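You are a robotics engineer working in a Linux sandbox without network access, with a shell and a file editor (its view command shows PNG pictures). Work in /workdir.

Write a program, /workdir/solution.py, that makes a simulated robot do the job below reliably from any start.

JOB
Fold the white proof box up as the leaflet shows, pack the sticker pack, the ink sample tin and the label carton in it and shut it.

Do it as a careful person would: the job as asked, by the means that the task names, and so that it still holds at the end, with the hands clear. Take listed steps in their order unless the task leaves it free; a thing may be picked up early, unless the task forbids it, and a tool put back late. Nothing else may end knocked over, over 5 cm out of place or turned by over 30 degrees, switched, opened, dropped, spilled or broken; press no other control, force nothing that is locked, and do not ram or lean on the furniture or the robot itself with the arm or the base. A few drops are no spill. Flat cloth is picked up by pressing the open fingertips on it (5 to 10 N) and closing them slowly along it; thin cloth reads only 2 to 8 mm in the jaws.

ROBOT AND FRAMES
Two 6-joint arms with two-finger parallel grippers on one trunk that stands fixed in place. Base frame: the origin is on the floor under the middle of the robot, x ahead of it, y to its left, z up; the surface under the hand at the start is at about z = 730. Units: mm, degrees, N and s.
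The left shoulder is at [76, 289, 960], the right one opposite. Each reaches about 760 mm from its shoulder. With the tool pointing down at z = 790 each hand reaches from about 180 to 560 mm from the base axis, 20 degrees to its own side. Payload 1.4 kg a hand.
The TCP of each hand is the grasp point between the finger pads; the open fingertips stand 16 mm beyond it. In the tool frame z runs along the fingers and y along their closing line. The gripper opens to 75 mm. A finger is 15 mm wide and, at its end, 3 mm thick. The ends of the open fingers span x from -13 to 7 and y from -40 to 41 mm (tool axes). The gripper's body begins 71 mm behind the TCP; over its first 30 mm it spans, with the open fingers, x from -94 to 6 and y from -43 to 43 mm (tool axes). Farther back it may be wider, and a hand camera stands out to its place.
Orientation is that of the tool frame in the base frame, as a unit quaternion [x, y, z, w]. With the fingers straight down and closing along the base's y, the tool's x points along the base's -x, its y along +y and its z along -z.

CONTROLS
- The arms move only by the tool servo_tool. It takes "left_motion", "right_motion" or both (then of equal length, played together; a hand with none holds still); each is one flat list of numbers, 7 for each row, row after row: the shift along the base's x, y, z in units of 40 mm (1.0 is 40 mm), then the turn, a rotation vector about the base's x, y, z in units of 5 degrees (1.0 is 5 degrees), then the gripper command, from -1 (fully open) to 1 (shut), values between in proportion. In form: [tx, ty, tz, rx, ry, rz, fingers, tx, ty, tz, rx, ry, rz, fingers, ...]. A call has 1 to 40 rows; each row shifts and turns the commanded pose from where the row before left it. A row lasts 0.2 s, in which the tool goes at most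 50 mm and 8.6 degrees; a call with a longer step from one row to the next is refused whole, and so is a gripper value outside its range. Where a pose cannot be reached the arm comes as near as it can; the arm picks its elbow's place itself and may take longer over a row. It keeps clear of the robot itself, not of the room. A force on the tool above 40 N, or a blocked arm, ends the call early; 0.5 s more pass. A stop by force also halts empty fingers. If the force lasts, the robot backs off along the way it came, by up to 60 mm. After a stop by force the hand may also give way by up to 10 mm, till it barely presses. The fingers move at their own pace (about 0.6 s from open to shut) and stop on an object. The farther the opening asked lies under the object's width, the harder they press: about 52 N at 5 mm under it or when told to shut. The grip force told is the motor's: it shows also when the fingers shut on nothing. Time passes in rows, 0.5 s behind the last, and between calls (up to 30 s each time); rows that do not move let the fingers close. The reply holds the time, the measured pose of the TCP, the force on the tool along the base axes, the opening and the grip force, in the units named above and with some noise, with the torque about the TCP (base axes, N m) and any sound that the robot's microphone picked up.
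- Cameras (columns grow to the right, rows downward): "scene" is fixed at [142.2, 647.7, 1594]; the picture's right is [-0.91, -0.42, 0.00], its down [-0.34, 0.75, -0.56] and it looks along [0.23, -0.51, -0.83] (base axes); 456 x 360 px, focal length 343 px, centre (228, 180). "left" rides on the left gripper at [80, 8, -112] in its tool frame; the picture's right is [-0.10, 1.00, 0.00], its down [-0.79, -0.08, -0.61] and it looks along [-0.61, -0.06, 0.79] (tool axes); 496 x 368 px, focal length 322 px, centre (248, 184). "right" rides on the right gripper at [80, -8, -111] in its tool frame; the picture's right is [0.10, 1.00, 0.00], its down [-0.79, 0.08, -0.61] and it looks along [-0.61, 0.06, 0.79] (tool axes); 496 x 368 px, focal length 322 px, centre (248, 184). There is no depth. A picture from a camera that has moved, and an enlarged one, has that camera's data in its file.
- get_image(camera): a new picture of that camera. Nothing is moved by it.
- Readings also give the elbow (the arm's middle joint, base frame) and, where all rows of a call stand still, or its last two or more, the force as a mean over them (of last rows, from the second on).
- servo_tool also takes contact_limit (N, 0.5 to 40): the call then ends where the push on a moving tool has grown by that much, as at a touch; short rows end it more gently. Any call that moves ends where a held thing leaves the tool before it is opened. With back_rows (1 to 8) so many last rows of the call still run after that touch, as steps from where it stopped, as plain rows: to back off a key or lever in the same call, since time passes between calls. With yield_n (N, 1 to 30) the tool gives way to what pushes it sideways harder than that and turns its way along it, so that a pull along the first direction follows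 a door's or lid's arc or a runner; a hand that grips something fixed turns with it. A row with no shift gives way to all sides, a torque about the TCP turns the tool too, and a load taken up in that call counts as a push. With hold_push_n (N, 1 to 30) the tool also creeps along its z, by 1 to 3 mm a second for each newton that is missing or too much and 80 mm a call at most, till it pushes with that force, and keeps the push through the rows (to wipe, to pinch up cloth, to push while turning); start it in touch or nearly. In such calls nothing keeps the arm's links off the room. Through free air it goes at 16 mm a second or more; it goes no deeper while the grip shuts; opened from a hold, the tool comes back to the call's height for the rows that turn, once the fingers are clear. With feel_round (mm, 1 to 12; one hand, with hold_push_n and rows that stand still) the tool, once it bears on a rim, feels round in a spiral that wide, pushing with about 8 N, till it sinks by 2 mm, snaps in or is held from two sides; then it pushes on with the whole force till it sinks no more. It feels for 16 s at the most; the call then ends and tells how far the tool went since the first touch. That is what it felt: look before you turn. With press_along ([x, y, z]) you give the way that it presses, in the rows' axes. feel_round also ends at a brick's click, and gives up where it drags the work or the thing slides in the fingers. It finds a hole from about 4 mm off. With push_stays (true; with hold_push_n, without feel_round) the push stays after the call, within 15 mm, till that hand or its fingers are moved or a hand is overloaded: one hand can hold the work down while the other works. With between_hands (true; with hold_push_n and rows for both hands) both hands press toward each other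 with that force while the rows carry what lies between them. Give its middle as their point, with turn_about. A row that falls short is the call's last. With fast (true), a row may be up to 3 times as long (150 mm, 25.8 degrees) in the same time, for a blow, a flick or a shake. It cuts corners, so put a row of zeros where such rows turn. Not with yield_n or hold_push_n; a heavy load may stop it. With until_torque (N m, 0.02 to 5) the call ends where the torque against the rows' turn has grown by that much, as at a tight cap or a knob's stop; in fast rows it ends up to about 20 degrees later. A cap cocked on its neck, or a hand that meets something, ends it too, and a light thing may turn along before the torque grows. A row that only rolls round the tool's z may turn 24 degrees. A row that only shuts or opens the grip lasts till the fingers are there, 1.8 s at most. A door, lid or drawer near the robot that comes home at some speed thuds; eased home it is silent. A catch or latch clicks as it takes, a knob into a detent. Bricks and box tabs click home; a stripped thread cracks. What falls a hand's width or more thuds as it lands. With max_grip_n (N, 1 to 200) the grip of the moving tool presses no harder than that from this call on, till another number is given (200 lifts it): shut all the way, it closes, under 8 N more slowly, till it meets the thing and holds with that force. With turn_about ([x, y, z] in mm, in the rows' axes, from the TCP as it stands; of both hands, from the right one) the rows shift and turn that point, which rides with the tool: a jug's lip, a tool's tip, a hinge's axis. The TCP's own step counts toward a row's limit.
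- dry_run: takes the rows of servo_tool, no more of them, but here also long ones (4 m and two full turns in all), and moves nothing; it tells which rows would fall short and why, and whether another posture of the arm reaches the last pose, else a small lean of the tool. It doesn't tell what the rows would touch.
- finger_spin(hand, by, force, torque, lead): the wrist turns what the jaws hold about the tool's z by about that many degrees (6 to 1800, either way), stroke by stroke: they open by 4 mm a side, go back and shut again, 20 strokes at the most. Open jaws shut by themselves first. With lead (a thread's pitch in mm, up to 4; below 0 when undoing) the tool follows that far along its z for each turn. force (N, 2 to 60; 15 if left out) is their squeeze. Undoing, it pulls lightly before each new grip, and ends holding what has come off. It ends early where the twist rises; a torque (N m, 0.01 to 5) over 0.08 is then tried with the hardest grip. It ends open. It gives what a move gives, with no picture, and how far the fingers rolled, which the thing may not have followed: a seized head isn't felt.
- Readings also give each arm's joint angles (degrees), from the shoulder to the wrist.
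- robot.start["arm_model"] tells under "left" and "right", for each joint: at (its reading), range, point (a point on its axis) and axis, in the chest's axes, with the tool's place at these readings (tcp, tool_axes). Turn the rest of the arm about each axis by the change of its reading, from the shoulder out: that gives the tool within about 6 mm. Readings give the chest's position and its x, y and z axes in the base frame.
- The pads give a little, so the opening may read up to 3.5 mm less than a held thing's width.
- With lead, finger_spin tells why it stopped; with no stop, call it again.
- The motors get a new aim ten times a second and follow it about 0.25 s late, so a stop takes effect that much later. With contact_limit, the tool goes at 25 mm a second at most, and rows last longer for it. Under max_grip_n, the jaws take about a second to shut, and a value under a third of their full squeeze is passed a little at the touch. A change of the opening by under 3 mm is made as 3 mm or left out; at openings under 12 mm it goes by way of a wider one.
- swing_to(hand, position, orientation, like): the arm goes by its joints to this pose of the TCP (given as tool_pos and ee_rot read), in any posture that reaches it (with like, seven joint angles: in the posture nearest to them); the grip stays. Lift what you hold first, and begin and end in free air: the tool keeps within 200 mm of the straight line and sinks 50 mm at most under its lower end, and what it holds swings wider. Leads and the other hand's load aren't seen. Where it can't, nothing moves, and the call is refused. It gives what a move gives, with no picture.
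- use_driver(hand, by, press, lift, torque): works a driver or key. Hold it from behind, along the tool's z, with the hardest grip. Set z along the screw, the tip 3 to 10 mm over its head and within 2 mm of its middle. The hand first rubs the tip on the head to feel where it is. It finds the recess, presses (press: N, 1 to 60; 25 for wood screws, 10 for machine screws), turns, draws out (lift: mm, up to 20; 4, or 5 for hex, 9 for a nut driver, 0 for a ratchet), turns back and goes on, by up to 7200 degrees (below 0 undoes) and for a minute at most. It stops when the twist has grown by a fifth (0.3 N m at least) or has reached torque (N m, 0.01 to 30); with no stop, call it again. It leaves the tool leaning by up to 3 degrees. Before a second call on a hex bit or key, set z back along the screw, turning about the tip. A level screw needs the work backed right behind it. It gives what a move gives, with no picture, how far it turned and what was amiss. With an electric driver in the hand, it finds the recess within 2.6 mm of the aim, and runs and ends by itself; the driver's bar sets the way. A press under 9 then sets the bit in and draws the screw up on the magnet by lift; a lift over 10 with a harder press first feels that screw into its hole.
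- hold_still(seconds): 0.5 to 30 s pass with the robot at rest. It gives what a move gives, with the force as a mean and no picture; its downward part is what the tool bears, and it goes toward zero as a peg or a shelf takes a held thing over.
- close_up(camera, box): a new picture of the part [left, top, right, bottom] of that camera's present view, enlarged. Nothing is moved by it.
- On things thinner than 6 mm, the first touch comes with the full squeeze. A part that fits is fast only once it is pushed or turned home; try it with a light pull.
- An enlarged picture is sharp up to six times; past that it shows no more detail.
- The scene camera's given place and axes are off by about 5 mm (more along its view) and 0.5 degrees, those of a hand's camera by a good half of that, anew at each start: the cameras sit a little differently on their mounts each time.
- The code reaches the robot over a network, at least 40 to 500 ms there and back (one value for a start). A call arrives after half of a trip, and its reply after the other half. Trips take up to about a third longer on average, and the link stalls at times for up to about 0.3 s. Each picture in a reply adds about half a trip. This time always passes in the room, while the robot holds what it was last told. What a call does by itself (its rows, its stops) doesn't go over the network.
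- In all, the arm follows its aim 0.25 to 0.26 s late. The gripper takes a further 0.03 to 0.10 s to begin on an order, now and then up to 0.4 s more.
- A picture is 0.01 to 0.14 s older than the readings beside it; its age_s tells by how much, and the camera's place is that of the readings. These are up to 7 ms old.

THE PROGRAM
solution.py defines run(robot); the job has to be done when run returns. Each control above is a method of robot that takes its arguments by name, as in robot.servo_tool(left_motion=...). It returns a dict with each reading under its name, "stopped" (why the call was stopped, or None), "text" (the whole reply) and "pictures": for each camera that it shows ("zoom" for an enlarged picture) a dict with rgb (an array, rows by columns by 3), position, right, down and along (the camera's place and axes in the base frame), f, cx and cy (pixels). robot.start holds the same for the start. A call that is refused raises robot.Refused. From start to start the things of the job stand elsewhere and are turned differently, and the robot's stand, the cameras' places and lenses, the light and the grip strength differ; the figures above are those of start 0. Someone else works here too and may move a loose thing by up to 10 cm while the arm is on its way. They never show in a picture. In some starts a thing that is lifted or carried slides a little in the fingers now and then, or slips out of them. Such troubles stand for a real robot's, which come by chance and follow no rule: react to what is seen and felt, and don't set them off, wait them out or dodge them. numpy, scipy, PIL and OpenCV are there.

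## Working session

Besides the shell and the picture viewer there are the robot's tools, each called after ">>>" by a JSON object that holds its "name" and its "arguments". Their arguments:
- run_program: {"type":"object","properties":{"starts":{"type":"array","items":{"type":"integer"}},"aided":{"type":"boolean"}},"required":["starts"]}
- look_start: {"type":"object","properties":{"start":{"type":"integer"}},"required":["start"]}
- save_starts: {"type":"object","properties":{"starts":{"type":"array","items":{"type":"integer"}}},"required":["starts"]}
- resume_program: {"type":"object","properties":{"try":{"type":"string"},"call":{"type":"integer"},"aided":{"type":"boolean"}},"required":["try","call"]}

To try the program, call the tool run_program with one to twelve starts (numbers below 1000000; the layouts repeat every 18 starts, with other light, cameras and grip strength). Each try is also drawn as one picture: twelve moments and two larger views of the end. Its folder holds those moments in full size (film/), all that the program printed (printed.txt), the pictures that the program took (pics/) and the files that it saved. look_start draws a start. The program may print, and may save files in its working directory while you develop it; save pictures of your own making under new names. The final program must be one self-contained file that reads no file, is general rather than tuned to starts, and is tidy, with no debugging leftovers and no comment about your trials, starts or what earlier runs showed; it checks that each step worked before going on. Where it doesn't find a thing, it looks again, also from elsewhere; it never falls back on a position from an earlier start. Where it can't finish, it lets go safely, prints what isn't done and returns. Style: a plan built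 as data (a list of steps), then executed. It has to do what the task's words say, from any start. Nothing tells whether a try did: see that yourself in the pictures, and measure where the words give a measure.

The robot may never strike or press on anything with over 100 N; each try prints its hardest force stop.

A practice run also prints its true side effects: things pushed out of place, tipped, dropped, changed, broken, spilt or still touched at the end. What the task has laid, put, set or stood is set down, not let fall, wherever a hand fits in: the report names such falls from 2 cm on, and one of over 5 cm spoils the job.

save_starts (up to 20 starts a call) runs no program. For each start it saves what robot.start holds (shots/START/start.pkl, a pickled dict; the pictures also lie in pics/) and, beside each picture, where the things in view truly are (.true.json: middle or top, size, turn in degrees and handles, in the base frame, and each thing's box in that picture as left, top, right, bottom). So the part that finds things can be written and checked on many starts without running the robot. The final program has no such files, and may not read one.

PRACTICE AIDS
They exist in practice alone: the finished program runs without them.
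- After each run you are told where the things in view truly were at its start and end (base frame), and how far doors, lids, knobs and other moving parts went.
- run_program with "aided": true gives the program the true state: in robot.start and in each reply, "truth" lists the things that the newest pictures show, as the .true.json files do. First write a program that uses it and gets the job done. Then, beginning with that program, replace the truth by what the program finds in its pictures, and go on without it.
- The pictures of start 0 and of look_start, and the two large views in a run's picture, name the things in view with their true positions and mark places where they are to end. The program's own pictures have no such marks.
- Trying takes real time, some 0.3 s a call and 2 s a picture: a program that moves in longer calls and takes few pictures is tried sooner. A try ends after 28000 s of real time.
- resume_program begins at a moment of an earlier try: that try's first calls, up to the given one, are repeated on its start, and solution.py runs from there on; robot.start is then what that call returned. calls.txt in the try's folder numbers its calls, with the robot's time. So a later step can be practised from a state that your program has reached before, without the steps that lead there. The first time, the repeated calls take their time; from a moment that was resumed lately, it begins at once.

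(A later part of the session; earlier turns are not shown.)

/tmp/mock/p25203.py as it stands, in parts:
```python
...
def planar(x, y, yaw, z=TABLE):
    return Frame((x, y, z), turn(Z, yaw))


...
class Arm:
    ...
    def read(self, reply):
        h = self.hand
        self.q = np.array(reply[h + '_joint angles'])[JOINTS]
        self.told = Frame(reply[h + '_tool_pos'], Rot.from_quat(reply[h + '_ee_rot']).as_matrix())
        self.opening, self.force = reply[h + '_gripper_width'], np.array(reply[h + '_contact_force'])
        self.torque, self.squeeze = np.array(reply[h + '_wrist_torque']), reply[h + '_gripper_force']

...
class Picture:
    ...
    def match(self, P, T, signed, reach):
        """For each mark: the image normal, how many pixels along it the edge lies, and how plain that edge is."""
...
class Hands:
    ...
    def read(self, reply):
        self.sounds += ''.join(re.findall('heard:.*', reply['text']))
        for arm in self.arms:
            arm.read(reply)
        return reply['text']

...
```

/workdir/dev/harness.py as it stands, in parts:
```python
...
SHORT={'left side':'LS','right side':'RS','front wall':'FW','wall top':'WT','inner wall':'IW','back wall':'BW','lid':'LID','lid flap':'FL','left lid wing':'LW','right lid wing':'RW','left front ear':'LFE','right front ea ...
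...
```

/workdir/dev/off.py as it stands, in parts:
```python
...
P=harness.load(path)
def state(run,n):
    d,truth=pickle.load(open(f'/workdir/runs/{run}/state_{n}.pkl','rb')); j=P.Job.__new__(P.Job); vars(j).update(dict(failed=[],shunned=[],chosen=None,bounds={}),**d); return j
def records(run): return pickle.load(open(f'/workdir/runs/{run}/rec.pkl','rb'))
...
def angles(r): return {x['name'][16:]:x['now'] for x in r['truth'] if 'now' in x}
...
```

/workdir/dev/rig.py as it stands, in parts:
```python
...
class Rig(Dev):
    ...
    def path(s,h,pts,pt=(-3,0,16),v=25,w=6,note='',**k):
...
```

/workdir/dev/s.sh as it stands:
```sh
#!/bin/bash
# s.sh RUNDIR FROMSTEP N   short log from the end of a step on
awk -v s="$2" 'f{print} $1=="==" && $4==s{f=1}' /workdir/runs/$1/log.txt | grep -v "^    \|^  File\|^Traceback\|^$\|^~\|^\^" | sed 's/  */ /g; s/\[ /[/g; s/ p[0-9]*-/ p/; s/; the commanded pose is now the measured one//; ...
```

```bash
cd /workdir; W=150 bash dev/s.sh 110_start146 3 150 | grep -v "^ T .* m[0-9]"
```

```text
 ratchet[-15,-1,46] p88 [412 164 -15.9] s0 IW=21(21)
 lift_front[0,-1] p90 [413 170 -17.1] s0 LS=74(72) RS=75(76) FW=58(55)
 roll_front[20,1] p105 [412 171 -16.8] s0 LS=63(63) RS=69(68) WT=34(24) IW=75(83) LFE=93(109) RFE=89(104)
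 !! 813 settle<follow_front (right hand): the arm was blocked (hand on something outside)
 roll_front[20,1] p114 [413 172 -16.6] s0 LS=79(79) RS=85(84) FW=63(63) WT=35(24) IW=75(82) LFE=93(103) RFE=88(95)
 roll_front[20,1] p123 [413 173 -16.5] s0 WT=36(21) IW=79(82) LFE=93(103) RFE=88(95)
 roll_front[20,1] p132 [411 174 -16.3] s0 WT=30(15) IW=75(86) LFE=93(102) RFE=88(95)
 roll_front[20,1] p141 [410 176 -16.1] s0 WT=31(15) IW=74(86) LFE=92(102) RFE=87(95)
 roll_front[20,1] p150 [410 176 -16 ] s0 WT=31(13) IW=71(86)
PRINT Once more, since the tabs do not click home
== 1036 trouble
 roll_front[20,1] p152 [408 178 -16.1] s0 WT=29(13) IW=70(86)
 route hold 1/1 [408 178 -16.1] -> [400 140 -15.] 9s
 carry[0,0,1,0] p153 [396 136 -15.2] s0 WT=29(13) IW=70(86)
 T 1098 w8 z27 c0 p162 [3 0 0.1] LS=88 FW=91 WT=57 IW=122
 roll_front[20,1] p163 [397 133 -15.5] s0.83
 !! 1120 press_top<lock_front heard: click, click
 T 1123 w13 z27 c2 p164 [1 1 0.8] LS=89 FW=90 WT=79 IW=100
 press_top[78,240,0,10] p166 [399 135 -15.1] s0 WT=89(79) IW=89(100)
== 1137 4 roll the front wall over the ears and lock it
 ratchet[20,-1,46] p168 [393 137 -15.2] s0 WT=89(79) LW=9(9)
 ratchet[20,-1,46] p170 [391 138 -14.9] s0 WT=89(79) LW=30(30)
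 ratchet[20,-1,46] p172 [395 140 -15.9] s0 WT=89(79)
 ratchet[20,1,40] p174 [393 140 -15.7] s0 WT=89(79) BW=-4(-0) LW=60(59)
 roll[20,-1,134] p176 [384 143 -15.8] s0 WT=89(79) BW=-4(-0) LID=4(0) LW=79(78)
 lay[20,-1] p178 [384 143 -15.8] s0 WT=89(79) BW=-4(-0) LID=4(0) LW=84(83)
 lay[20,-1] p180 [383 143 -15.6] s0 WT=89(79) BW=-4(-0) LID=4(0) LW=95(93)
== 1248 5 fold the left wing of the lid
 route ratchet 3/3 [383 143 -15.6] -> [360 140 -7.5] 1s
 carry[1,0,1,0] p181 [347 146 -7.1] s0 WT=88(79) IW=89(100)
 ratchet[0,-1,52] p183 [343 147 -7.6] s0 WT=88(79) IW=89(100) RW=5(4)
 ratchet[0,-1,52] p185 [335 146 -6.8] s0 WT=88(79) IW=89(100) RW=31(28)
 ratchet[0,-1,52] p187 [331 145 -6.3] s0 WT=88(79) IW=89(100) RW=62(66)
 roll[20,-1,143] p189 [342 145 -5.8] s0 WT=88(79) RW=85(86)
 lay[0,-1] p191 [338 144 -5.3] s0 WT=88(79) IW=89(100)
== 1347 6 fold the right wing of the lid
 ratchet[20,1,52] p193 [339 139 -4.7] s0 WT=88(79) IW=89(100) BW=-5(-0) LID=4(-0) FL=27(28)
 ratchet[20,1,52] p195 [339 141 -4.6] s0 WT=88(79) IW=89(100) BW=-6(-0) LID=5(-0) FL=65(65)
== 1387 7 fold the flap of the lid
 route lift_lid 8/8 [339 141 -4.6] -> [360 100 7.5] 3s
 carry[1,0,1,0] p196 [362 99 6.6] s0 WT=88(79) IW=88(100) BW=-5(0)
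 lift_lid[-1,0,46] p198 [367 97 6.4] s0 WT=88(79) IW=89(100) FL=60(65)
 T 1427 [12 177 ][12 177 ] R[-27 -5.8] w0 lid2 p199 [-3 0 -0.1] BW=90 LID=29 FL=65
 swing_lid[40] p201 [367 96 6.3] s0 WT=88(79) IW=89(100) FL=65(65)
== 1439 8 raise the back wall and the lid
 spot 1443 stick True [479 -216 739 104.9] err[-3 -0.5] in[80 -323.4]
 swing_lid[40] p203 [364 97 6.5] s0 WT=88(79) IW=89(100)
 spot 1451 stick True [481 -217 739 105.1] err[-0 -1.4] in[81 -324.8]
 spot 1451 ink s True [396 -231 739 131 ] err[0 -2.9] in[-6 -326.8]
 spot 1465 stick True [334 124 733 6.7] err[3 -0.1] in[-30 31.3]
 spot 1469 ink s True [394 -229 739 -2.3] err[-0 -1.3] in[-6 -326.8]
 transfer[0,-10,0,0] p207 [364 96 6.4] s0 WT=88(79) IW=89(100)
 spot 1478 ink s True [394 -229 739 8.2] err[-1 -1.5] in[-5 -326.4]
 spot 1495 ink s True [404 128 733 50.8] err[4 -2.3] in[39 29.8]
 spot 1499 label True [310 -256 739 98.7] err[0 -1.3] in[-93 -343.6]
 transfer[0,-20,8,0] p211 [364 96 6.4] s0 WT=88(79) IW=89(100)
 spot 1507 label True [311 -255 739 97.9] err[1 -0.1] in[-93 -343.3]
 spot 1521 label True [381 68 733 6.8] err[2 -0.6] in[11 -29.1]
== 1521 9 pack the three items
 transfer[0,-10,0,0] p215 [367 96 6.3] s0 WT=88(79) IW=89(100)
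 T 1534 HOLD off0 (90, -55) [391 154.3][391 154.3] R[-86 37 ] w22 lid15 p216 [-3 0 0 ] BW=44 FL=65
 T 1539 [115 86.1][146 55.2] R[-86 36.9] w22 lid15 p217 [-3 0 0 ] BW=67 LID=14
 T 1542 [84 87.8][115 57 ] R[-86 37.6] w22 lid15 p218 [-4 0 0 ] BW=85 LID=17
 T 1547 [57 77 ][88 46.8] R[-87 37.2] w22 lid15 p219 [-3 -1 0 ] BW=91 LID=40
 T 1552 [51 75.3][82 44.4] R[-91 37 ] w22 lid15 p220 [-1 -6 -1 ] BW=91 LID=40
 T 1557 [48 73.9][82 46.3] R[-93 37.1] w22 lid15 p221 [-0 -8 -1 ] BW=92 LID=40
 T 1562 [48 71.4][83 46.8] R[-94 37.7] w22 lid15 p222 [-0 -9 -1 ] BW=92 LID=40
 T 1564 [47 71.5][83 46.5] R[-94 37.3] w22 lid15 p223 [-0 -10 -1 ] BW=92 LID=40
 T 1571 SIGHT felt51 [50 75.9][85 50.9] R[-84 256 ] w0 lid51 p225 [-0 -10 -1 ] BW=91 LID=40 FL=65
 T 1582 [48 74.9][83 49.8] R[-65 135.9] w0 lid51 p226 [0 -12 -1 ] BW=91 LID=40 FL=65
 T 1588 [43 74.6][78 49.5] R[-59 124.6] w0 lid52 p227 [1 -20 -1 ] BW=91 LID=40 FL=65
 T 1593 [45 72.2][81 47.9] R[-53 124.7] w0 lid53 p228 [1 -20 -1 ] BW=91 LID=40 FL=65
 T 1596 [45 69.1][83 47.2] R[-55 117.2] w0 lid57 p229 [1 -20 -1 ] BW=91 LID=41 FL=65
 T 1600 [41 62 ][83 48.3] R[-66 87 ] w0 lid69 p230 [2 -31 0 ] BW=91 LID=41 FL=65
 T 1604 [44 57.4][86 52.9] R[-71 57.2] w0 lid80 p231 [2 -31 0 ] BW=91 LID=41 FL=65
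 press_lid[90,-30] p233 [373 39 6.6] s0 RS=90 WT=88(79) IW=89(100) BW=45(45) LID=21(20) FL=63(65) RW=87(76)
PRINT Once more, since the lid does not stay shut
== 1624 trouble
 press_lid[90,-30] p235 [373 39 6.6] s0 WT=88(79) IW=89(100)
 route hold2 2/2 [373 39 6.6] -> [340 40 0.] 0s
 carry[1,0,1,0] p236 [339 39 1.1] s0 WT=88(79) IW=89(100) RW=85(76)
 carry[1,0,1,0] p238 [341 38 0.5] s0 WT=88(79) IW=89(100) LID=24(20)
 T 1661 HOLD off0 (90, -55) [442 152.7][443 152.7] R[-86 37.4] w22 lid24 p239 [-3 0 -0.2] BW=45
 T 1670 [109 87.8][140 56.2] R[-86 37.6] w22 lid24 p240 [-3 0 -0.2] BW=67 LID=22
 T 1673 [82 86.3][114 55.2] R[-86 37.6] w22 lid24 p241 [-3 0 -0.2] BW=82 LID=25
 T 1678 [58 77.6][89 46.9] R[-88 37.4] w22 lid24 p242 [-4 -0 -0.2] BW=91 LID=40
 T 1683 [51 76 ][82 44.5] R[-91 37.3] w22 lid24 p243 [-3 -5 -0.2] BW=91 LID=40
 T 1688 [48 74.8][82 46.5] R[-93 37.2] w22 lid24 p244 [-2 -7 -0.2] BW=92 LID=40
 T 1693 [39 59.1][76 33.9] R[-94 37.4] w22 lid24 p245 [-2 -9 -0.2] BW=91 LID=69 FL=65
 T 1695 [39 59.1][76 33.9] R[-94 37.4] w22 lid24 p246 [-2 -9 -0.2] BW=91 LID=69 FL=65
 T 1702 SIGHT felt70 [50 62.1][86 36.9] R[-103 257 ] w0 lid69 p248 [-2 0 -0.2] BW=91 LID=68 FL=63
 T 1709 [50 61.7][86 36.6] R[-84 85.9] w0 lid69 p249 [-2 0 -0.2] BW=91 LID=68 FL=65
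 T 1713 [48 61.3][85 36.7] R[-77 80 ] w0 lid70 p250 [-2 -0 -0.2] BW=91 LID=69 FL=84
 T 1716 [47 59.8][85 36.1] R[-70 79 ] w0 lid71 p251 [-2 -0 -1.2] BW=91 LID=72 FL=99
```

```bash
cd /workdir; cat > /tmp/t.py <<'EOF'
import sys; sys.path.insert(0,'/workdir/dev')
from off import *
import re
for run in sorted(glob.glob('/workdir/runs/110_*')+glob.glob('/workdir/runs/105_*')):
    run=os.path.basename(run); R=records(run)
    ends={int(m[2]):int(m[1]) for m in re.finditer(r'== (\d+) t\d+ (\d+) ',open(f'/workdir/runs/{run}/log.txt').read())}
    if 9 not in ends: continue
    out=[]
    for w,st in(('left lid wing',5),('right lid wing',6)):
        est=state(run,ends[st]).box.angle[w]; s=f'| est{est:.0f}'
        for k in range(st,11):
            lo,hi=(ends[k]-5 if k==st else ends[k-1]),ends.get(k,9999)
            v=[angles(r)[w] for r in R if lo<r['n']<=hi and w in angles(r)]
            s+=' '+(f'{v[0]:.0f}-{v[-1]:.0f}' if v else '  .  ')
        out.append(s)
    print(run[:3],run[9:].ljust(3),*out)
EOF
python3 /tmp/t.py; cat src/3_box.py | sed -n 1,42p
```

```text
105 48  | est99 98-98 98-98 98-98 98-98 98-98 98-98 | est88 89-89 89-89 89-89 89-89 89-89
105 49  | est86 85-85 85-85 85-85 85-85 85-85 85-88 | est92 93-93 93-93 93-93 93-93 93-93
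105 50  | est98 98-98 98-98 98-98 98-98 98-98 98-98 | est89 90-90 90-90 90-90 90-90 90-90
105 51  | est88 87-87 87-87 87-87 87-87 87-87 87-88 | est89 90-90 90-90 90-90 90-90 90-90
105 52  | est100 99-99 99-99 99-99 99-99 99-99 99-99 | est96 96-96 96-96 96-96 96-96 96-96
105 53  | est92 91-91 91-91 91-91 91-91 91-91 91-90 | est87 88-88 88-88 88-88 88-88 88-88
105 55  | est92 91-91 91-91 91-91 91-91 91-91 91-91 | est90 91-91 91-91 91-91 91-91 91-91
105 56  | est89 88-88 88-88 88-88 88-88 88-88 88-88 | est86 88-88 88-88 88-88 88-88 88-88
105 59  | est90 89-89 89-89 89-89 89-89 89-89 89-89 | est88 90-90 89-89 89-89 89-89 89-89
105 65  | est87 86-86 86-86 86-86 86-86 86-86 86-88 | est98 98-98 98-98 98-98 98-98 98-98
110 129 | est86 86-86 86-86 86-86 86-86 86-86 86-77 | est92 92-92 92-92 92-92 92-92 92-92
110 132 | est93 92-92 92-92 92-92 92-92 92-92 92-92 | est85 86-86 86-86 86-86 86-86 86-88
110 133 | est86 86-86 86-86 86-86 86-86 86-86 86-88 | est89 89-89 89-89 89-89 89-89 89-89
110 134 | est93 93-93 93-93 93-93 93-93 93-93 93-93 | est92 92-92 92-92 92-92 92-92 92-92
110 135 | est90 90-90 90-90 90-90 90-90 90-90 90-90 | est96 95-95 95-95 95-95 95-95 95-95
110 136 | est89 89-89 89-89 89-88 88-88 88-88 88-89 | est93 94-94 94-94 94-94 94-94 94-93
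110 137 | est88 88-88 88-88 88-88 88-88 88-88 88-88 | est89 91-91 91-91 91-90 90-90 90-90
110 138 | est85 85-85 85-85 85-85 85-85 85-85 85-88 | est88 89-89 89-89 89-89 89-89 89-89
110 141 | est93 92-92 92-92 92-92 92-92 92-92 92-92 | est90 91-91 91-91 91-91 91-91 91-91
110 142 | est96 96-96 96-96 96-96 96-96 96-96 96-95 | est94 94-94 94-94 94-94 94-94 94-94
110 146 | est95 93-93 93-93 93-93 93-93 93-93 93-93 | est86 88-88 88-88 88-88 88-88 88--19
110 147 | est91 92-92 92-92 92-92 92-92 92-92 92-91 | est92 92-92 92-91 91-91 91-91 91-91
# ---------------------------------------------------------------- the box

MID = 1.5
HINGES = {  # panel: parent, point of the crease in the flat blank, way out from it, length
    'left side': (None, (-91.5, 0), (-1, 0), 48.6),
    'right side': (None, (91.5, 0), (1, 0), 48.6),
    'left front ear': ('left side', (-116, -83.2), (0, -1), 58.5),
    'right front ear': ('right side', (116, -83.2), (0, -1), 58.5),
    'left back ear': ('left side', (-116, 83.2), (0, 1), 56.8),
    'right back ear': ('right side', (116, 83.2), (0, 1), 56.8),
    'front wall': (None, (0, -86.6), (0, -1), 50.1),
    'wall top': ('front wall', (0, -136.7), (0, -1), 6.7),
    'inner wall': ('wall top', (0, -143.4), (0, -1), 46),
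    'back wall': (None, (0, 86.5), (0, 1), 49.9),
    'lid': ('back wall', (0, 136.4), (0, 1), 163.1),
    'lid flap': ('lid', (0, 299.5), (0, 1), 40.7),
    'left lid wing': ('lid', (-86.8, 232), (-1, 0), 41.2),
    'right lid wing': ('lid', (86.8, 232), (1, 0), 41.2),
}
HALVES = {  # the right half of each panel's outline in the flat blank, or the whole of a right panel
    None: [(91.5, -86.6), (91.5, 86.5)],
    'side': [(91.5, -83.3), (140.1, -83.3), (140.1, 83.3), (91.5, 83.3)],
    'front ear': [(93.4, -83.2), (93.4, -141.7), (127.8, -141.7), (138.6, -121), (138.6, -83.2)],
    'back ear': [(138.6, 83.2), (138.6, 120), (128.3, 140), (93.4, 140), (93.4, 83.2)],
    'front wall': [(91.4, -136.7), (91.4, -86.6)],
    'wall top': [(87.6, -143.4), (88, -136.7)],
    'inner wall': [(32.3, -189.4), (34, -192.6), (65, -192.6), (66.7, -189.4), (85, -189.4), (87.6, -143.4)],
    'back wall': [(91, 86.5), (91, 136.4)],
    'lid': [(86.8, 136.4), (86.8, 299.5)],
    'lid flap': [(82, 299.5), (69.3, 340.2)],
    'lid wing': [(86.8, 142), (95, 144.7), (103, 150.4), (113, 162), (121, 173.5), (128, 188), (128, 275.7), (86.8, 291.3)],
}


def outline(name):
    """A panel's corners, counter-clockwise."""
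    if name in HALVES:
        half = np.array(HALVES[name])
        return np.r_[half, half[::-1] * (-1, 1)]
    side, kind = name.split(' ', 1)
    return np.array(HALVES[kind]) if side == 'right' else np.array(HALVES[kind])[::-1] * (-1, 1)
```

```bash
cd /workdir; sed -n '/def ratchet/,/def roll_ear/p' src/7_folding.py; sed -n 1,30p src/7_folding.py; W=150 bash dev/s.sh 110_start129 4 22
```

```text
    def ratchet(self, arm, name, top):
        """One finger holds the blank down inside a crease, the other bites the panel's edge, and the hand tips over."""
        C, length, now = self.box.crease(name), HINGES[name][3], max(0, self.box.angle[name])
        first, last = (length * cis(a) + 7 for a in (now, top))
        span, tilts = first.real, {min(np.angle(last / first, True), t) for t in (52, 46, 40)}
        press, grip = 26 - 4 * (now > 12), (13, 11, 15)[len(self.failed) % 3]

        def pose(along, flip, w, tilt, z=2):
            return C * placed(fingers(tilt, 0, flip), vec(-7, along, z), tip(-flip, w))

        def poses(along, flip, most):
            return [*(pose(along, flip, span, t) for t in (most, 0, most / 2)), pose(along, flip, span + 8, 0, 60)]

        def cost(along, flip, most):
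            return .02 * abs(along) + .05 * arm.load(arm.solve(pose(along, flip, length, 25))[0], vec(0, 0, -20, 0, 0, 0))[1] - .8 * most
        along, flip, most = yield Reach(arm, product(ALONG[name[-4:]], (1, -1), tilts), poses, cost, [name], 25)
        at = partial(pose, along, flip)

        def way(w, tilt, ask, down, lift=0, pull=0, **timing):
            return Way(at(w, tilt), ask, [(tip(-flip, w), -down * Z), (tip(flip, w), lift * Z - pull * C.R[:, 0])], **timing)
        self.travel(arm, at(span + 9, -3, 14 + length * sin(now)), span + 9, tolerance=1.2)
        self.move(arm, *touch(at(span + 9, -3)), way(span + 9, -3, span + 9, press - 7, -6))
        self.move(arm, way(span, -3, span - 22, press - 7, -6, 2, rows=9), max_grip_n=grip)
        for tilts in ((0, 3, 6), (10, 14), (18, 22), np.linspace(22, max(22, most), 6)[1:]):
            ways = [way(span - .15 * max(0, t - 22), t, span - 22, press - .15 * max(0, t - 22), min(t - 2, 3), 2, rows=3) for t in tilts]
            if not self.move(arm, *ways, max_grip_n=grip) or (now < 12 and arm.opening < span - 19):
                break
        else:
            self.wait(6)
        w = min(arm.opening + 25, OPEN)
        self.move(arm, way(w, tilts[-1], w, 16, rows=3), way(w, 6, w, 6, speed=14), Way(at(w, 6, 4)), Way(at(w, 6, 16 + length)), max_grip_n=45)

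    @action
    def roll(self, arm, name, top):
        """Takes a standing panel by its faces and bends it over."""
        C, now = self.box.crease(name), self.box.angle[name]
        start, end = max(now, 75), min(88, SPRING * top + 8)

        def pose(along, flip, angle, r=10):
            return C * placed(fingers(angle - 90, 0, flip), vec(r * cos(angle), along, MID + r * sin(angle)))

        def poses(along, flip, most):
            return [*(pose(along, flip, a) for a in np.linspace(most, start, 3)), pose(along, flip, start, 60)]
        along, flip, top = yield Reach(arm, product(ALONG[name[-4:]], (1, -1), {min(top, t) for t in range(128, 153, 3)}), poses,
                                       lambda along, flip, most: .02 * abs(along) - most, [name], 10)
        at, w = partial(pose, along, flip), 26 + 2 * HINGES[name][3] * sin(start - now)
        self.travel(arm, at(start, 55), w, tolerance=1.5)
        self.move(arm, Way(at(start, 10 + w / 2 * cos(start)), speed=15), Way(at(start), 0, rows=6), max_grip_n=45)
        self.move(arm, *[Way(at(start + f * (top - start)), push=[(tip(), -(3 + 7 * f) * Z)], twist=-.6 * f * C.R[:, 1], rows=1) for f in np.linspace(0, 1, 30)])
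        self.wait(12)
        self.move(arm, *[Way(at(a), rows=1) for a in np.linspace(top, end, 16)], Way(None, 30, rows=3), Way(at(end, 60)))

    @action
    def lay(self, arm, name, top):
        """One finger holds the blank down well inside a crease while the other closes on the standing panel and lays it over."""
        C, length, now = self.box.crease(name), HINGES[name][3], self.box.angle[name]
        foot, path = -min(OPEN - 8 - length * cos(now), length + 4), []
        for angle in np.linspace(now, top, 9):
            spot = (.68 * length - 2j) * cis(angle) - foot
            tilt = np.angle(spot, True)
            path.append((angle, max(abs(spot), length * cos(angle - tilt) - foot * cos(tilt)), tilt))

        def pose(along, flip, w, tilt, z=2):
            return C * placed(fingers(tilt, 0, flip), vec(foot, along, z), tip(-flip, w))

        def cost(along, flip):
            return .02 * abs(along) + .05 * arm.load(arm.solve(pose(along, flip, length, 25))[0], vec(0, 0, -20, 0, 0, 0))[1]
        along, flip = yield Reach(arm, product(ALONG[name[-4:]], (1, -1)), lambda *how: [pose(*how, OPEN, 1, 60), *(pose(*how, *p[1:]) for p in path[::-3])],
                                  cost, [name], 24)
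        at = partial(pose, along, flip)

        def way(w, tilt, down=0, **timing):
            return Way(at(w, tilt), w, [(tip(-flip, w), -20 * Z), (tip(flip, w), -down * Z)], **timing)
        self.travel(arm, at(OPEN, 1, 14 + length * sin(now)), OPEN, tolerance=1.5)
        self.move(arm, *touch(at(OPEN, 1)), way(OPEN, 1))
        self.move(arm, way(OPEN, .6 * path[0][2]), *[way(w, tilt, max(0, -6 * cos(a)), rows=3) for a, w, tilt in path], max_grip_n=45)
        self.wait(10)
        self.move(arm, way(min(arm.opening + 25, OPEN), path[-1][2], rows=3), way(OPEN, 4, speed=14), Way(at(OPEN, 4, 4)), Way(at(OPEN, 4, 16 + length)))

    @action
    def roll_ear(self, arm, name):
# ---------------------------------------------------------------- folding

SPRING = .59    # the share of its deepest fold that a crease keeps
ALONG = {'side': (-40, -20, 0, 20, 40), 'wall': (-15, 0, 15), 'wing': (-20, 0, 20), 'flap': (-20, 0, 20)}
SIDES = ['left side', 'right side']
EARS = ['left back ear', 'right back ear', 'left front ear', 'right front ear']
FRONT = ['front wall', 'wall top', 'inner wall']
TRAY = dict.fromkeys(SIDES + EARS[2:] + FRONT, 90)
PRESSES = [(4, 0, 20), (14, 0, 20), (26, 12, 20), (28, 0, 20), (6, 0, 45), (32, 13, 20), (34, 0, 45), (34, 15, 20), (34, 0, 45)]   # push, opening, pinch
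PINCHED = 10.5  # the opening at which the front wall, an ear and the inner wall lie close


def corner_drop(lean):
    """How far a leaning finger's corner stands out under the middle of its end."""
    return 5 * abs(sin(lean))


class Folder(Eyes):
    """Moving the blank, and folding its panels."""

    @action
    def slide(self, arm, pose):
        """Presses on the box's floor with the open fingertips and slides it to a place, without turning it."""
        pose = np.r_[pose[:2], self.box.pose[2]]

        def grips(yaw, lean):
            return [F * placed(turn(Z, yaw) @ fingers(0, lean), (3 + corner_drop(lean)) * Z) for F in (self.box.frame(), planar(*pose))]
        T0, T1 = grips(*(yield Reach(arm, product(range(0, 360, 30), range(-30, 31, 15)), grips, lambda yaw, lean: .2 * abs(lean), press=14)))
        down = [(tip(), -14 * Z)]
        drag = [(tip(), -14 * Z + 6 * (T1.p - T0.p) / (10 + np.linalg.norm(T1.p - T0.p)))]
 route ratchet 3/3 [454 233 -2 ] -> [520 0 15.] 6s
 carry[0,0,-1,20] p89 [522 -8 14.9] s0 IW=89(94)
 route ratchet 3/3 [522 -8 14.9] -> [520 0 15.] 5s
 carry[0,0,-1,20] p90 [517 1 15.2] s0 IW=89(94)
 ratchet[-20,1,40] p92 [516 0 14.5] s0 LW=21(22)
 ratchet[-20,1,40] p94 [517 2 14.7] s0 LW=40(39)
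 ratchet[-20,1,40] p96 [516 2 14.7] s0 LW=50(49)
 roll[-20,1,131] p98 [515 4 15.4] s0 LW=76(76)
 lay[-20,1] p100 [515 2 15.3] s0 LW=86(86)
== 777 5 fold the left wing of the lid
 route ratchet 3/3 [515 2 15.3] -> [500 0 22.5] 1s
 carry[0,0,-1,20] p101 [499 -4 22.1] s0.78
 ratchet[0,1,52] p103 [498 -4 23.3] s0 RW=22(21)
 ratchet[0,1,52] p105 [497 -5 23.7] s0 RW=46(46)
 roll[20,1,152] p107 [508 -3 23.4] s0 RW=92(92)
== 846 6 fold the right wing of the lid
 ratchet[20,1,46] p109 [506 -1 23.4] s0 FL=25(25)
 ratchet[20,1,46] p111 [507 -0 23.5] s0 FL=64(64)
== 888 7 fold the flap of the lid
 route lift_lid 8/8 [507 -0 23.5] -> [460 0 7.5] 2s
 carry[0,0,-1,20] p112 [463 4 8.7] s0.84
 lift_lid[-1,-15,46] p114 [462 6 9.2] s0.90
```

```bash
cd /workdir; python3 - <<'EOF'
import glob,re
for f in sorted(glob.glob('runs/110_*/log.txt')+glob.glob('runs/105_*/log.txt')):
    t=open(f).read()
    m=re.search(r'== \d+ t\d+ 4 (.*?)== \d+ t\d+ 5 (.*?)== \d+ t\d+ 6 ',t,re.S)
    if not m: continue
    out=[]
    for part,k in zip(m.groups(),('LW','RW')):
        s=''
        for l in part.split('\n'):
            a=re.match(r'  (roll|lay)\[([^\]]*)\]',l)
            if a:
                b=re.search(k+r'=(\d+)(?:\((\d+)\))?',l); s+=f" {a[1]}{a[2].split(',')[-1] if a[1]=='roll' else ''}>{(b[2] or b[1]) if b else '='}"
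        out.append(s.ljust(42))
    print(f[5:8],f[14:17].strip('/l').ljust(3),*out)
EOF
cat > /tmp/t.py <<'EOF'
import sys; sys.path.insert(0,'/workdir/dev')
from off import *
for run,lo,hi in(('110_start146',1530,1570),('110_start129',1050,1090)):
    for r in records(run):
        if lo<r['n']<hi: print(r['n'],{SHORT[k]:v for k,v in angles(r).items() if SHORT[k] in('LS','RS','LW','RW','LBE','RBE','LID','BW')})
EOF
python3 /tmp/t.py
```

```text
105 48   lay>76 lay>98                              roll137>82 lay>86 lay>89                 
105 49   roll128>74 lay>85                          lay>= lay>93                             
105 50   roll131>76 lay>85 lay>98                   roll149>90                               
105 51   roll131>76 lay>87                          roll152>90                               
105 52   roll128>74 lay>= lay>99                    lay>79 lay>96                            
105 53   roll134>78 lay>91                          roll143>86 lay>=                         
105 55   roll131>77 lay>91                          roll152>91                               
105 56   roll137>81 lay>88                          roll146>87 lay>=                         
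105 58   roll128>74 lay>84 lay>93                   roll140>83 lay>87                        
105 59   roll128>75 lay>89                          roll149>90                               
105 64   roll134>78 lay>92                          roll137>82 lay>87                        
105 65   roll134>79 lay>86                          lay>75 lay>98                            
110 129  roll131>76 lay>86                          roll152>92                               
110 132  roll140>82 lay>92                          lay>71 lay>86                            
110 133  lay>86                                     roll143>86 lay>89                        
110 134  lay>93                                     roll152>92                               
110 135  roll134>78 lay>90                          lay>83 lay>95                            
110 136  roll128>74 lay>89                          roll137>82 lay>= lay>94                  
110 137  roll134>78 lay>88                          roll152>91                               
110 138  roll128>74 lay>85                          roll149>89                               
110 141  roll131>77 lay>92                          roll152>91                               
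110 142  roll128>74 lay>84 lay>96                   lay>80 lay>94                            
110 146  roll134>78 lay>83 lay>93                   roll143>86 lay>=                         
110 147  roll134>78 lay>92                          roll152>92                               
1534 {'RS': 91.5, 'LS': 88.7, 'RBE': 90.0, 'LBE': 91.6, 'BW': 43.7}
1539 {'LID': 14.1, 'BW': 66.8, 'RBE': 90.0, 'RW': 88.0, 'LBE': 91.6, 'LW': 93.2}
1542 {'LID': 16.8, 'BW': 84.8, 'RBE': 90.0, 'LBE': 91.6, 'RW': 88.0, 'LW': 93.2}
1547 {'BW': 90.8, 'LID': 39.9, 'LBE': 98.2, 'RBE': 97.9, 'LW': 93.1, 'RW': 87.5}
1552 {'BW': 91.4, 'LID': 39.6, 'LBE': 112.5, 'RBE': 112.0, 'LW': 93.1, 'RW': 86.3}
1557 {'BW': 91.5, 'LID': 39.6, 'LBE': 116.9, 'RBE': 116.5, 'LW': 93.1, 'RW': 84.2}
1562 {'BW': 91.5, 'LID': 39.7, 'LBE': 116.9, 'RBE': 116.7, 'LW': 93.1, 'RW': 81.0}
1564 {'BW': 91.5, 'LID': 40.2, 'LBE': 116.9, 'RBE': 117.5, 'LW': 93.1, 'RW': 77.1}
1051 {'RS': 88.9, 'LS': 91.5, 'RBE': 90.6, 'LBE': 90.5, 'BW': 43.6}
1058 {'LID': 13.1, 'BW': 67.1, 'LBE': 90.5, 'RBE': 90.6, 'LW': 86.3, 'RW': 91.9}
1061 {'LID': 15.7, 'BW': 83.0, 'RBE': 90.6, 'LBE': 90.5, 'RW': 91.9, 'LW': 86.3}
1066 {'BW': 90.7, 'LID': 40.0, 'RBE': 94.1, 'LBE': 94.1, 'RW': 91.9}
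1071 {'BW': 91.0, 'LID': 39.9, 'RBE': 102.4, 'LBE': 102.4, 'RW': 91.9}
1076 {'BW': 91.3, 'LID': 39.7, 'RBE': 110.7, 'LBE': 110.6, 'RW': 91.9}
1081 {'BW': 91.5, 'LID': 39.7, 'RBE': 115.0, 'LBE': 115.0, 'RW': 91.9}
1083 {'BW': 91.5, 'LID': 39.7, 'RBE': 115.3, 'LBE': 115.2, 'RW': 91.9}
1089 {'BW': 91.1, 'LID': 39.5, 'RBE': 107.4, 'LBE': 107.4, 'RW': 91.9, 'LW': 80.2, 'RS': 89.0, 'LS': 91.4}
```

```bash
cd /workdir; cat > /tmp/t.py <<'EOF'
import sys; sys.path.insert(0,'/workdir/dev')
from off import *
from an import boxpose
import re
for run in sorted(glob.glob('/workdir/runs/110_*')+glob.glob('/workdir/runs/105_*')):
    run=os.path.basename(run); R=records(run); out={}
    for r in R:
        t={x['name']:x for x in r['truth'] or []}
        if 'white proof box' not in t: continue
        b=t['white proof box']; B=P.planar(*b['centre'][:2],b['yaw']).inv()
        for n in P.ITEMS:
            if n in t:
                p=B(t[n]['centre'])[:2]
                if abs(p).max()<80: out.setdefault(n,[]).append(np.r_[p-P.ITEMS[n].spot,(t[n]['yaw']-b['yaw']+90)%180-90][:3-(n[0]=='i')])
    print(run[:3],run[9:].ljust(3),*[f'{np.round(v[0]).astype(int)}{np.round(v[-1]).astype(int) if abs(v[0]-v[-1]).max()>2.5 else ""}'.ljust(26) for n,v in sorted(out.items())[::-1]])
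EOF
python3 /tmp/t.py; grep "spot\|transfer" runs/110_start137/log.txt | grep -v "^    " | cut -c1-140 | head -12
```

```text
105 48  [-2 -2  0][-2  2  3]       [4 2 0]                    [4 4]                     
105 49  [4 1 0]                    [3 2 0]                    [-3  3]                   
105 50  [-3  3  0]                 [6 4 0]                    [1 2]                     
105 51  [0 1 0][0 6 2]             [7 4 0]                    [0 3][1 7]                
105 52  [-4  1  1]                 [2 2 0]                    [0 1]                     
105 53  [-2 -2  1]                 [-3  0  0]                 [1 3]                     
105 55  [4 3 1]                    [0 2 0]                    [-3  5]                   
105 56  [4 4 0]                    [ 1 -2  0]                 [2 3]                     
105 58 
105 59  [3 3 1]                    [5 3 0]                    [1 5]                     
105 64 
105 65  [-4  0  1]                 [-1  3  0]                 [2 4]                     
110 129 [6 4 0][4 8 0]             [8 2 0][8 6 0]             [11  4][12  9]            
110 132 [-1  4  1]                 [-3  1  0]                 [0 4]                     
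110 133 [-3  3  0]                 [-5  1 -1]                 [-2  4]                   
110 134 [0 1 1]                    [3 0 0]                    [-4  2]                   
110 135 [2 3 0]                    [-3  2  0]                 [1 2]                     
110 136 [-1  1  0]                 [4 1 0]                    [7 7]                     
110 137 [-10   5   0]              [-4  1  0]                 [-8  5]                   
110 138 [2 3 0]                    [6 5 0]                    [0 4]                     
110 141 [-2  3  0]                 [6 2 0]                    [5 5]                     
110 142 [3 3 0]                    [1 0 0]                    [-1  1]                   
110 146 [4 2 0][4 5 0]             [3 0 1][4 3 1]             [-4  3]                   
110 147 [1 1 0][1 4 2]             [2 0 0]                    [3 5]                     
  spot 891 stick True [ 406.4 -232.2  739.    22.5] err[-2.8  0.9] in[  51.9 -326.1]
  spot 899 stick True [ 407.  -233.3  739.    21.9] err[-2.2 -0.1] in[  55.1 -326.9]
  spot 899 ink s True [ 431.1 -317.3  739.    47.8] err[-2.1  0.9] in[  81.1 -411.3]
  spot 916 stick True [322.4 128.4 733.   -0.7] err[3.2 0.5] in[-43.6  31.8]
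  spot 920 ink s True [ 430.9 -317.4  739.    -2.4] err[-2.3  0.8] in[  81.1 -411.3]
  transfer[0,-20,0,0] p117-117 t1762 [361.8  94.7  -1.3] e[-0.4  0.9 -0.3] s0.74 WT=88(82) IW=89(97)
  spot 928 ink s True [ 430.  -316.9  739.   -22. ] err[-3.2  1.3] in[  80.5 -411.2]
  spot 928 label True [ 467.9 -398.4  739.    12.7] err[-3.3  2.7] in[ 120.3 -493.4]
  spot 945 ink s True [401.8 122.4 733.    5.8] err[ 2.5 -1.4] in[36.7 29.9]
  spot 949 label True [ 467.  -399.4  739.    15. ] err[-4.2  1.8] in[ 120.3 -493.4]
  transfer[0,-20,8,0] p121-121 t1804 [362.2  94.6  -1.4] e[ 0.   0.8 -0.5] s0.77 WT=88(82) IW=89(97)
  spot 957 label True [ 466.4 -399.1  739.    15. ] err[-4.8  2.1] in[ 121.3 -493. ]
```

```bash
cd /workdir; python3 - <<'EOF'
import glob,re
for f in sorted(glob.glob('runs/110_*/log.txt')+glob.glob('runs/105_*/log.txt')):
    t=open(f).read()
    m=re.search(r'== (\d+) t\d+ 3 (.*?)== (\d+) t\d+ 4 ',t,re.S)
    if not m: continue
    ops=re.findall(r'\n  (lift_front|roll_front|press_top)\[([^\]]*)\] \S+ \S+ (\[[^\]]*\])',m[2])
    print(f[5:8],f[14:17].strip('/l').ljust(3),int(m[3])-int(m[1]),*[f'{a[0]}{b}' for a,b,c in ops],ops[1][2] if len(ops)>1 else '')
EOF
sed -n '/def lift_front/,$p' src/7_folding.py; W=150 bash dev/s.sh 110_start146 3 28
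```

```text
105 48  187 l0,-1 r30,-1 p68,270,-10,10 [428.  266.7  -1.7]
105 49  247 l0,-1 r20,-1 r20,-1 p78,270,-10,10 [405.2 124.  -10. ]
105 50  183 l0,-1 r30,1 p68,270,0,30 [423.9 221.  -16.7]
105 51  233 l0,-1 r20,-1 r20,-1 p78,270,-10,30 [376.  205.1  -1.7]
105 52  237 l0,-1 r30,1 p68,270,0,30 [431.1 233.8 -13.1]
105 53  167 l15,-1 r30,-1 p78,270,-10,30 [377.  288.   14.7]
105 55  236 l0,-1 r30,1 r30,1 p68,270,0,30 [397.3 224.1 -13.9]
105 56  159 l0,-1 r20,1 p78,270,0,30 [411.6 151.7 -20.6]
105 58  961 l0,-1 r30,1 p68,270,0,30 r30,1 p68,270,0,30 r30,1 p68,270,0,30 r30,1 p68,270,0,30 r30,1 p68,270,0,30 [420.8 206.8 -16.9]
105 59  166 l0,-1 r20,1 p68,270,0,30 [408.4 208.2 -15.4]
105 64  276 l0,-1 r20,1 r20,1 p68,270,0,30 [422.9 199.1 -15.3]
105 65  142 l0,-1 r30,-1 p78,270,-10,10 [406.3 151.5 -10.1]
110 129 167 l0,-1 r30,-1 p68,270,-10,20 [454.6 233.3  -2.6]
110 132 179 l0,-1 r30,-1 p68,120,-10,10 [377.  248.5   6.7]
110 133 159 l0,-1 r20,1 p68,240,0,10 [418.3 146.5 -18.4]
110 134 163 l0,-1 r30,-1 p78,270,-10,30 [380.  262.2   6.3]
110 135 186 l0,-1 r30,-1 p68,270,-10,10 [403.7 249.9  -1.3]
110 136 232 l0,-1 r20,1 r20,1 p68,270,0,30 [426.7 216.  -15.3]
110 137 162 l0,-1 r30,-1 p78,240,-10,20 [404.6 147.2  -8.8]
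110 138 273 l0,-1 r20,1 r20,1 p78,270,0,30 [417.6 196.  -15. ]
110 141 250 l0,-1 r20,-1 r20,-1 p78,270,-10,30 [380.4 239.6  -2.9]
110 142 163 l0,-1 r30,-1 p78,270,-10,20 [419.5 224.4  -8.3]
110 146 491 l0,-1 r20,1 r20,1 r20,1 r20,1 r20,1 r20,1 r20,1 r20,1 p78,240,0,10 [412.9 171.3 -16.8]
110 147 171 l0,-1 r30,-1 p78,270,-10,20 [437.7 221.4  -3.2]
    def lift_front(self, arm):
        """Gets the shut fingertips under the front wall, and pushes it up against the ears."""
        edge = max(58, self.box.crease('front wall').inv()(self.box.panel('inner wall')((0, -192.6, 0)))[0])
        path = [(edge + 14 + 4j, 0, -42, 0), (edge - 9 + 4j, 0, -42, 0), (56 + 9j, 0, -42, -3 + 2j)]
        path += [(MID * 1j + 44 * cis(wall), 0, wall / 4 - 50, 6j * cis(wall)) for wall in (30, 50, 72, 94)]
        how = yield Reach(arm, product((0, 15, 30), (1, -1)), lambda *how: [self.at_front(*how, *p[:3]) for p in path[::2]], lambda lean, flip: .1 * lean)
        self.travel(arm, self.at_front(*how, *path[0][:3]), 0, tolerance=1.5)
        self.follow_front(arm, how, path[1:])
        self.wait(6)
        self.move(arm, *(Way(self.at_front(*how, spot, 0, -38), speed=12) for spot in (30 + 36j, 70 + 36j, 100 + 60j)))

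    def front_spot(self, arm):
        """Where the fingertips are: out from the front wall's crease, and up."""
        return self.box.crease('front wall').inv()(arm.true()(tip()))[[0, 2]]

    @action
    def roll_front(self, arm):
        """Folds the inner wall over the ears with one finger, while the other keeps the front wall up, and pinches both walls together."""
        now, bent = self.box.angle['front wall'], max(20, self.box.angle['wall top'] + self.box.angle['inner wall'] + 6)
        path = []
        for wall, bend in [*((wall, bent) for wall in np.linspace(now, 90, 4)), *((90, bend) for bend in np.arange(164, bent + 6, -16)[::-1])]:
            spot = MID * 1j + 50.1 * cis(wall) + 6.7 * cis(wall + bend / 4) + (min(40, 34 + bend / 15, 12 + .45 * bend) - 1j) * cis(wall + bend)
            span = MID * 1j + (min(30, spot.imag) - 6j) * cis(wall) - spot
            push = (2 + min(3, bend / 25)) * (wall - now) / (90 - now) * cis(wall + bend + 90)
            path.append((spot, 60 if wall < 89 else min(60, abs(span)), max(-36, np.angle(span, True)), push))
        above, pinch = (path[0][0] + 32 * cis(max(0, now + bent - 90)), *path[0][1:3]), (-9 + 14j, 10, 0)

        def leaves_room(how):
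            q, margin = arm.solve(self.at_front(*how, *pinch))
            return margin > 0 and self.feasible(Folder.press_top.reach(self, self.other(arm), arm), spheres(arm, q) + (0, 0, 0, 4))
        how = yield Reach(arm, filter(leaves_room, ((20, 1), (20, -1), (30, -1))),
                          lambda *how: [self.at_front(*how, *p[:3]) for p in (above, *path[:-1:2], path[-1], pinch)], lambda lean, flip: .1 * lean, FRONT)
        self.travel(arm, self.at_front(*how, *above), above[1], tolerance=1.5)
        self.follow_front(arm, how, path)
        T = self.at_front(*how, *pinch)
        self.move(arm, Way(T, 0, rows=8), max_grip_n=20)
        for tries_left in (3, 2, 1, 0):     # opening and shutting under a push works the fingers down the walls
            self.move(arm, Way(T, 0, rows=6), max_grip_n=45)
            if self.front_spot(arm)[1] < 26 or arm.opening < 6 or not tries_left:
                break
            self.move(arm, Way(T, push=[(tip(), -12 * Z)]), Way(T, 26, [(tip(), -12 * Z)], rows=5), Way(T, 0, [(tip(), -12 * Z)], rows=5), max_grip_n=45)
        self.move(arm, Way(arm.true(), 0, rows=3), max_grip_n=20)

    @action
    def press_top(self, arm, other):
        """Presses on the front wall's top while the other hand eases and tightens its pinch, so that the inner wall's tabs go down into their slots."""
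        def pose(along, yaw, lean, tilt, z, out=-5):
            return self.box.crease('front wall') * placed(turn(Y, -tilt) @ turn(X, lean) @ turn(Z, yaw) @ fingers(), vec(out, along, z))
        how = yield Reach(arm, product((68, 78), (60, 90, 120, 240, 270, 300), (-30, -20, -10, 0), (0, 10, 20, 30)),
                          lambda *how: [pose(*how, 80), pose(*how, 52)],
                          lambda along, yaw, lean, tilt: .1 * (along + abs(yaw % 180 - 90) + abs(tilt - 10)), FRONT, 30)
        pinch, out = other.true(), -5
        for _ in range(4):
            self.travel(arm, pose(*how, 75, out), 0, tolerance=2)
            self.track(arm, pose(*how, 62, out), tolerance=1)
            arm.extra[:] = 0
            for force, w, grip in PRESSES:
                self.move(arm, Way(pose(*how, 54, out), push=[(tip(), -force * Z)], speed=4))
                aside, height = self.front_spot(arm)
                if height < 46 - force / 3 or self.clicked():
                    break
                self.move(other, Way(pinch, w, rows=8), max_grip_n=grip)
            if self.clicked():
                self.wait(3)
            self.let_go(arm)
            if self.clicked():
                return
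            self.move(other, Way(pinch, 0, rows=8), max_grip_n=20)
            out += 4 * np.sign(out - aside)

    def clicked(self):
        return self.sounds.count('click') >= 2
 ratchet[-15,-1,46] p88 [412 164 -15.9] s0 IW=21(21)
 lift_front[0,-1] p90 [413 170 -17.1] s0 LS=74(72) RS=75(76) FW=58(55)
 T 714 [32 74.4][80 39.1] m1 p91 [1 0 0.1] LS=72 FW=61 WT=1 IW=22 LFE=90
 T 716 [17 79.5][65 44.5] m2 p92 [1 0 0.1] LS=72 FW=72 WT=1 IW=22 LFE=90
 T 721 [3 81.1][51 46.1] m2 p93 [1 0 0.1] LS=72 FW=82 WT=2 IW=23 LFE=90
 T 723 [-7 77.7][34 48 ] m5 p94 [1 0 0.1] LS=72 FW=89 WT=2 IW=23 LFE=90
 T 728 [-12 77.9][32 46.8] m7 p95 [1 0 0.1] LS=72 FW=91 WT=4 IW=26 LFE=93
 T 733 [-23 75.4][26 41.3] m9 p96 [1 0 0.1] LS=72 FW=95 WT=8 IW=32 LFE=105
 T 738 [-33 69.3][16 34.8] m7 p97 [1 0 0.1] LS=69 FW=99 WT=12 IW=39 LFE=120
 T 740 [-38 62.9][10 31.5] m4 p98 [1 0 0.1] LS=68 FW=102 WT=15 IW=44 LFE=132
 T 742 [-41 56.3][6 35.9] m3 p99 [1 0 0.1] LS=67 FW=104 WT=18 IW=51 LFE=141
 T 747 [-43 54.1][2 43.9] m12 p100 [1 0 0.1] LS=66 FW=106 WT=19 IW=51 LFE=144
 T 752 [-36 25.5][4 25.] m8 p101 [1 0 0.1] LS=64 FW=98 WT=50 IW=96 LFE=172
 T 757 [-13 5 ][18 7.9] m23 p102 [1 0 0.1] LS=47 FW=73 WT=43 IW=125 LFE=172
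 T 762 [-5 13.9][16 16.4] m12 p103 [1 0 0.1] LS=50 FW=74 WT=40 IW=139 LFE=161
 roll_front[20,1] p105 [412 171 -16.8] s0 LS=63(63) RS=69(68) WT=34(24) IW=75(83) LFE=93(109) RFE=89(104)
 T 792 [-16 62.3][31 26.3] m6 p106 [0 0 -0 ] LS=63 FW=56 WT=24 IW=83 LFE=108
 T 794 [-23 59.6][26 25.3] m4 p107 [0 0 -0 ] LS=65 FW=63 WT=24 IW=82 LFE=118
 T 796 [-33 54.3][21 30.1] m5 p108 [0 0 -0 ] LS=74 FW=74 WT=24 IW=82 LFE=139
 T 800 [-37 48.4][8 38.8] m6 p109 [0 0 -0 ] LS=88 FW=82 WT=23 IW=82 LFE=160
 T 805 [-35 46.7][6 46.9] m14 p110 [0 0 -0 ] LS=92 FW=85 WT=13 IW=92 LFE=164
 T 810 [-28 44.3][6 45.7] m19 p111 [0 0 0.1] LS=92 FW=86 WT=12 IW=92 LFE=163
 !! 813 settle<follow_front (right hand): the arm was blocked (hand on something outside)
 T 818 [-20 53.4][2 54.5] m34 p112 [0 1 -0.2] LS=84 FW=73 WT=23 IW=87 LFE=127
 roll_front[20,1] p114 [413 172 -16.6] s0 LS=79(79) RS=85(84) FW=63(63) WT=35(24) IW=75(82) LFE=93(103) RFE=88(95)
 T 846 [-19 58.5][28 23.3] m3 p115 [0 0 -0.3] LS=79 FW=63 WT=24 IW=83 LFE=103
 T 848 [-26 55.1][25 25.9] m3 p116 [0 0 -0.3] LS=81 FW=70 WT=24 IW=85 LFE=112
 T 850 [-33 51.9][23 31.4] m4 p117 [0 0 -0.3] LS=86 FW=77 WT=24 IW=85 LFE=123
```

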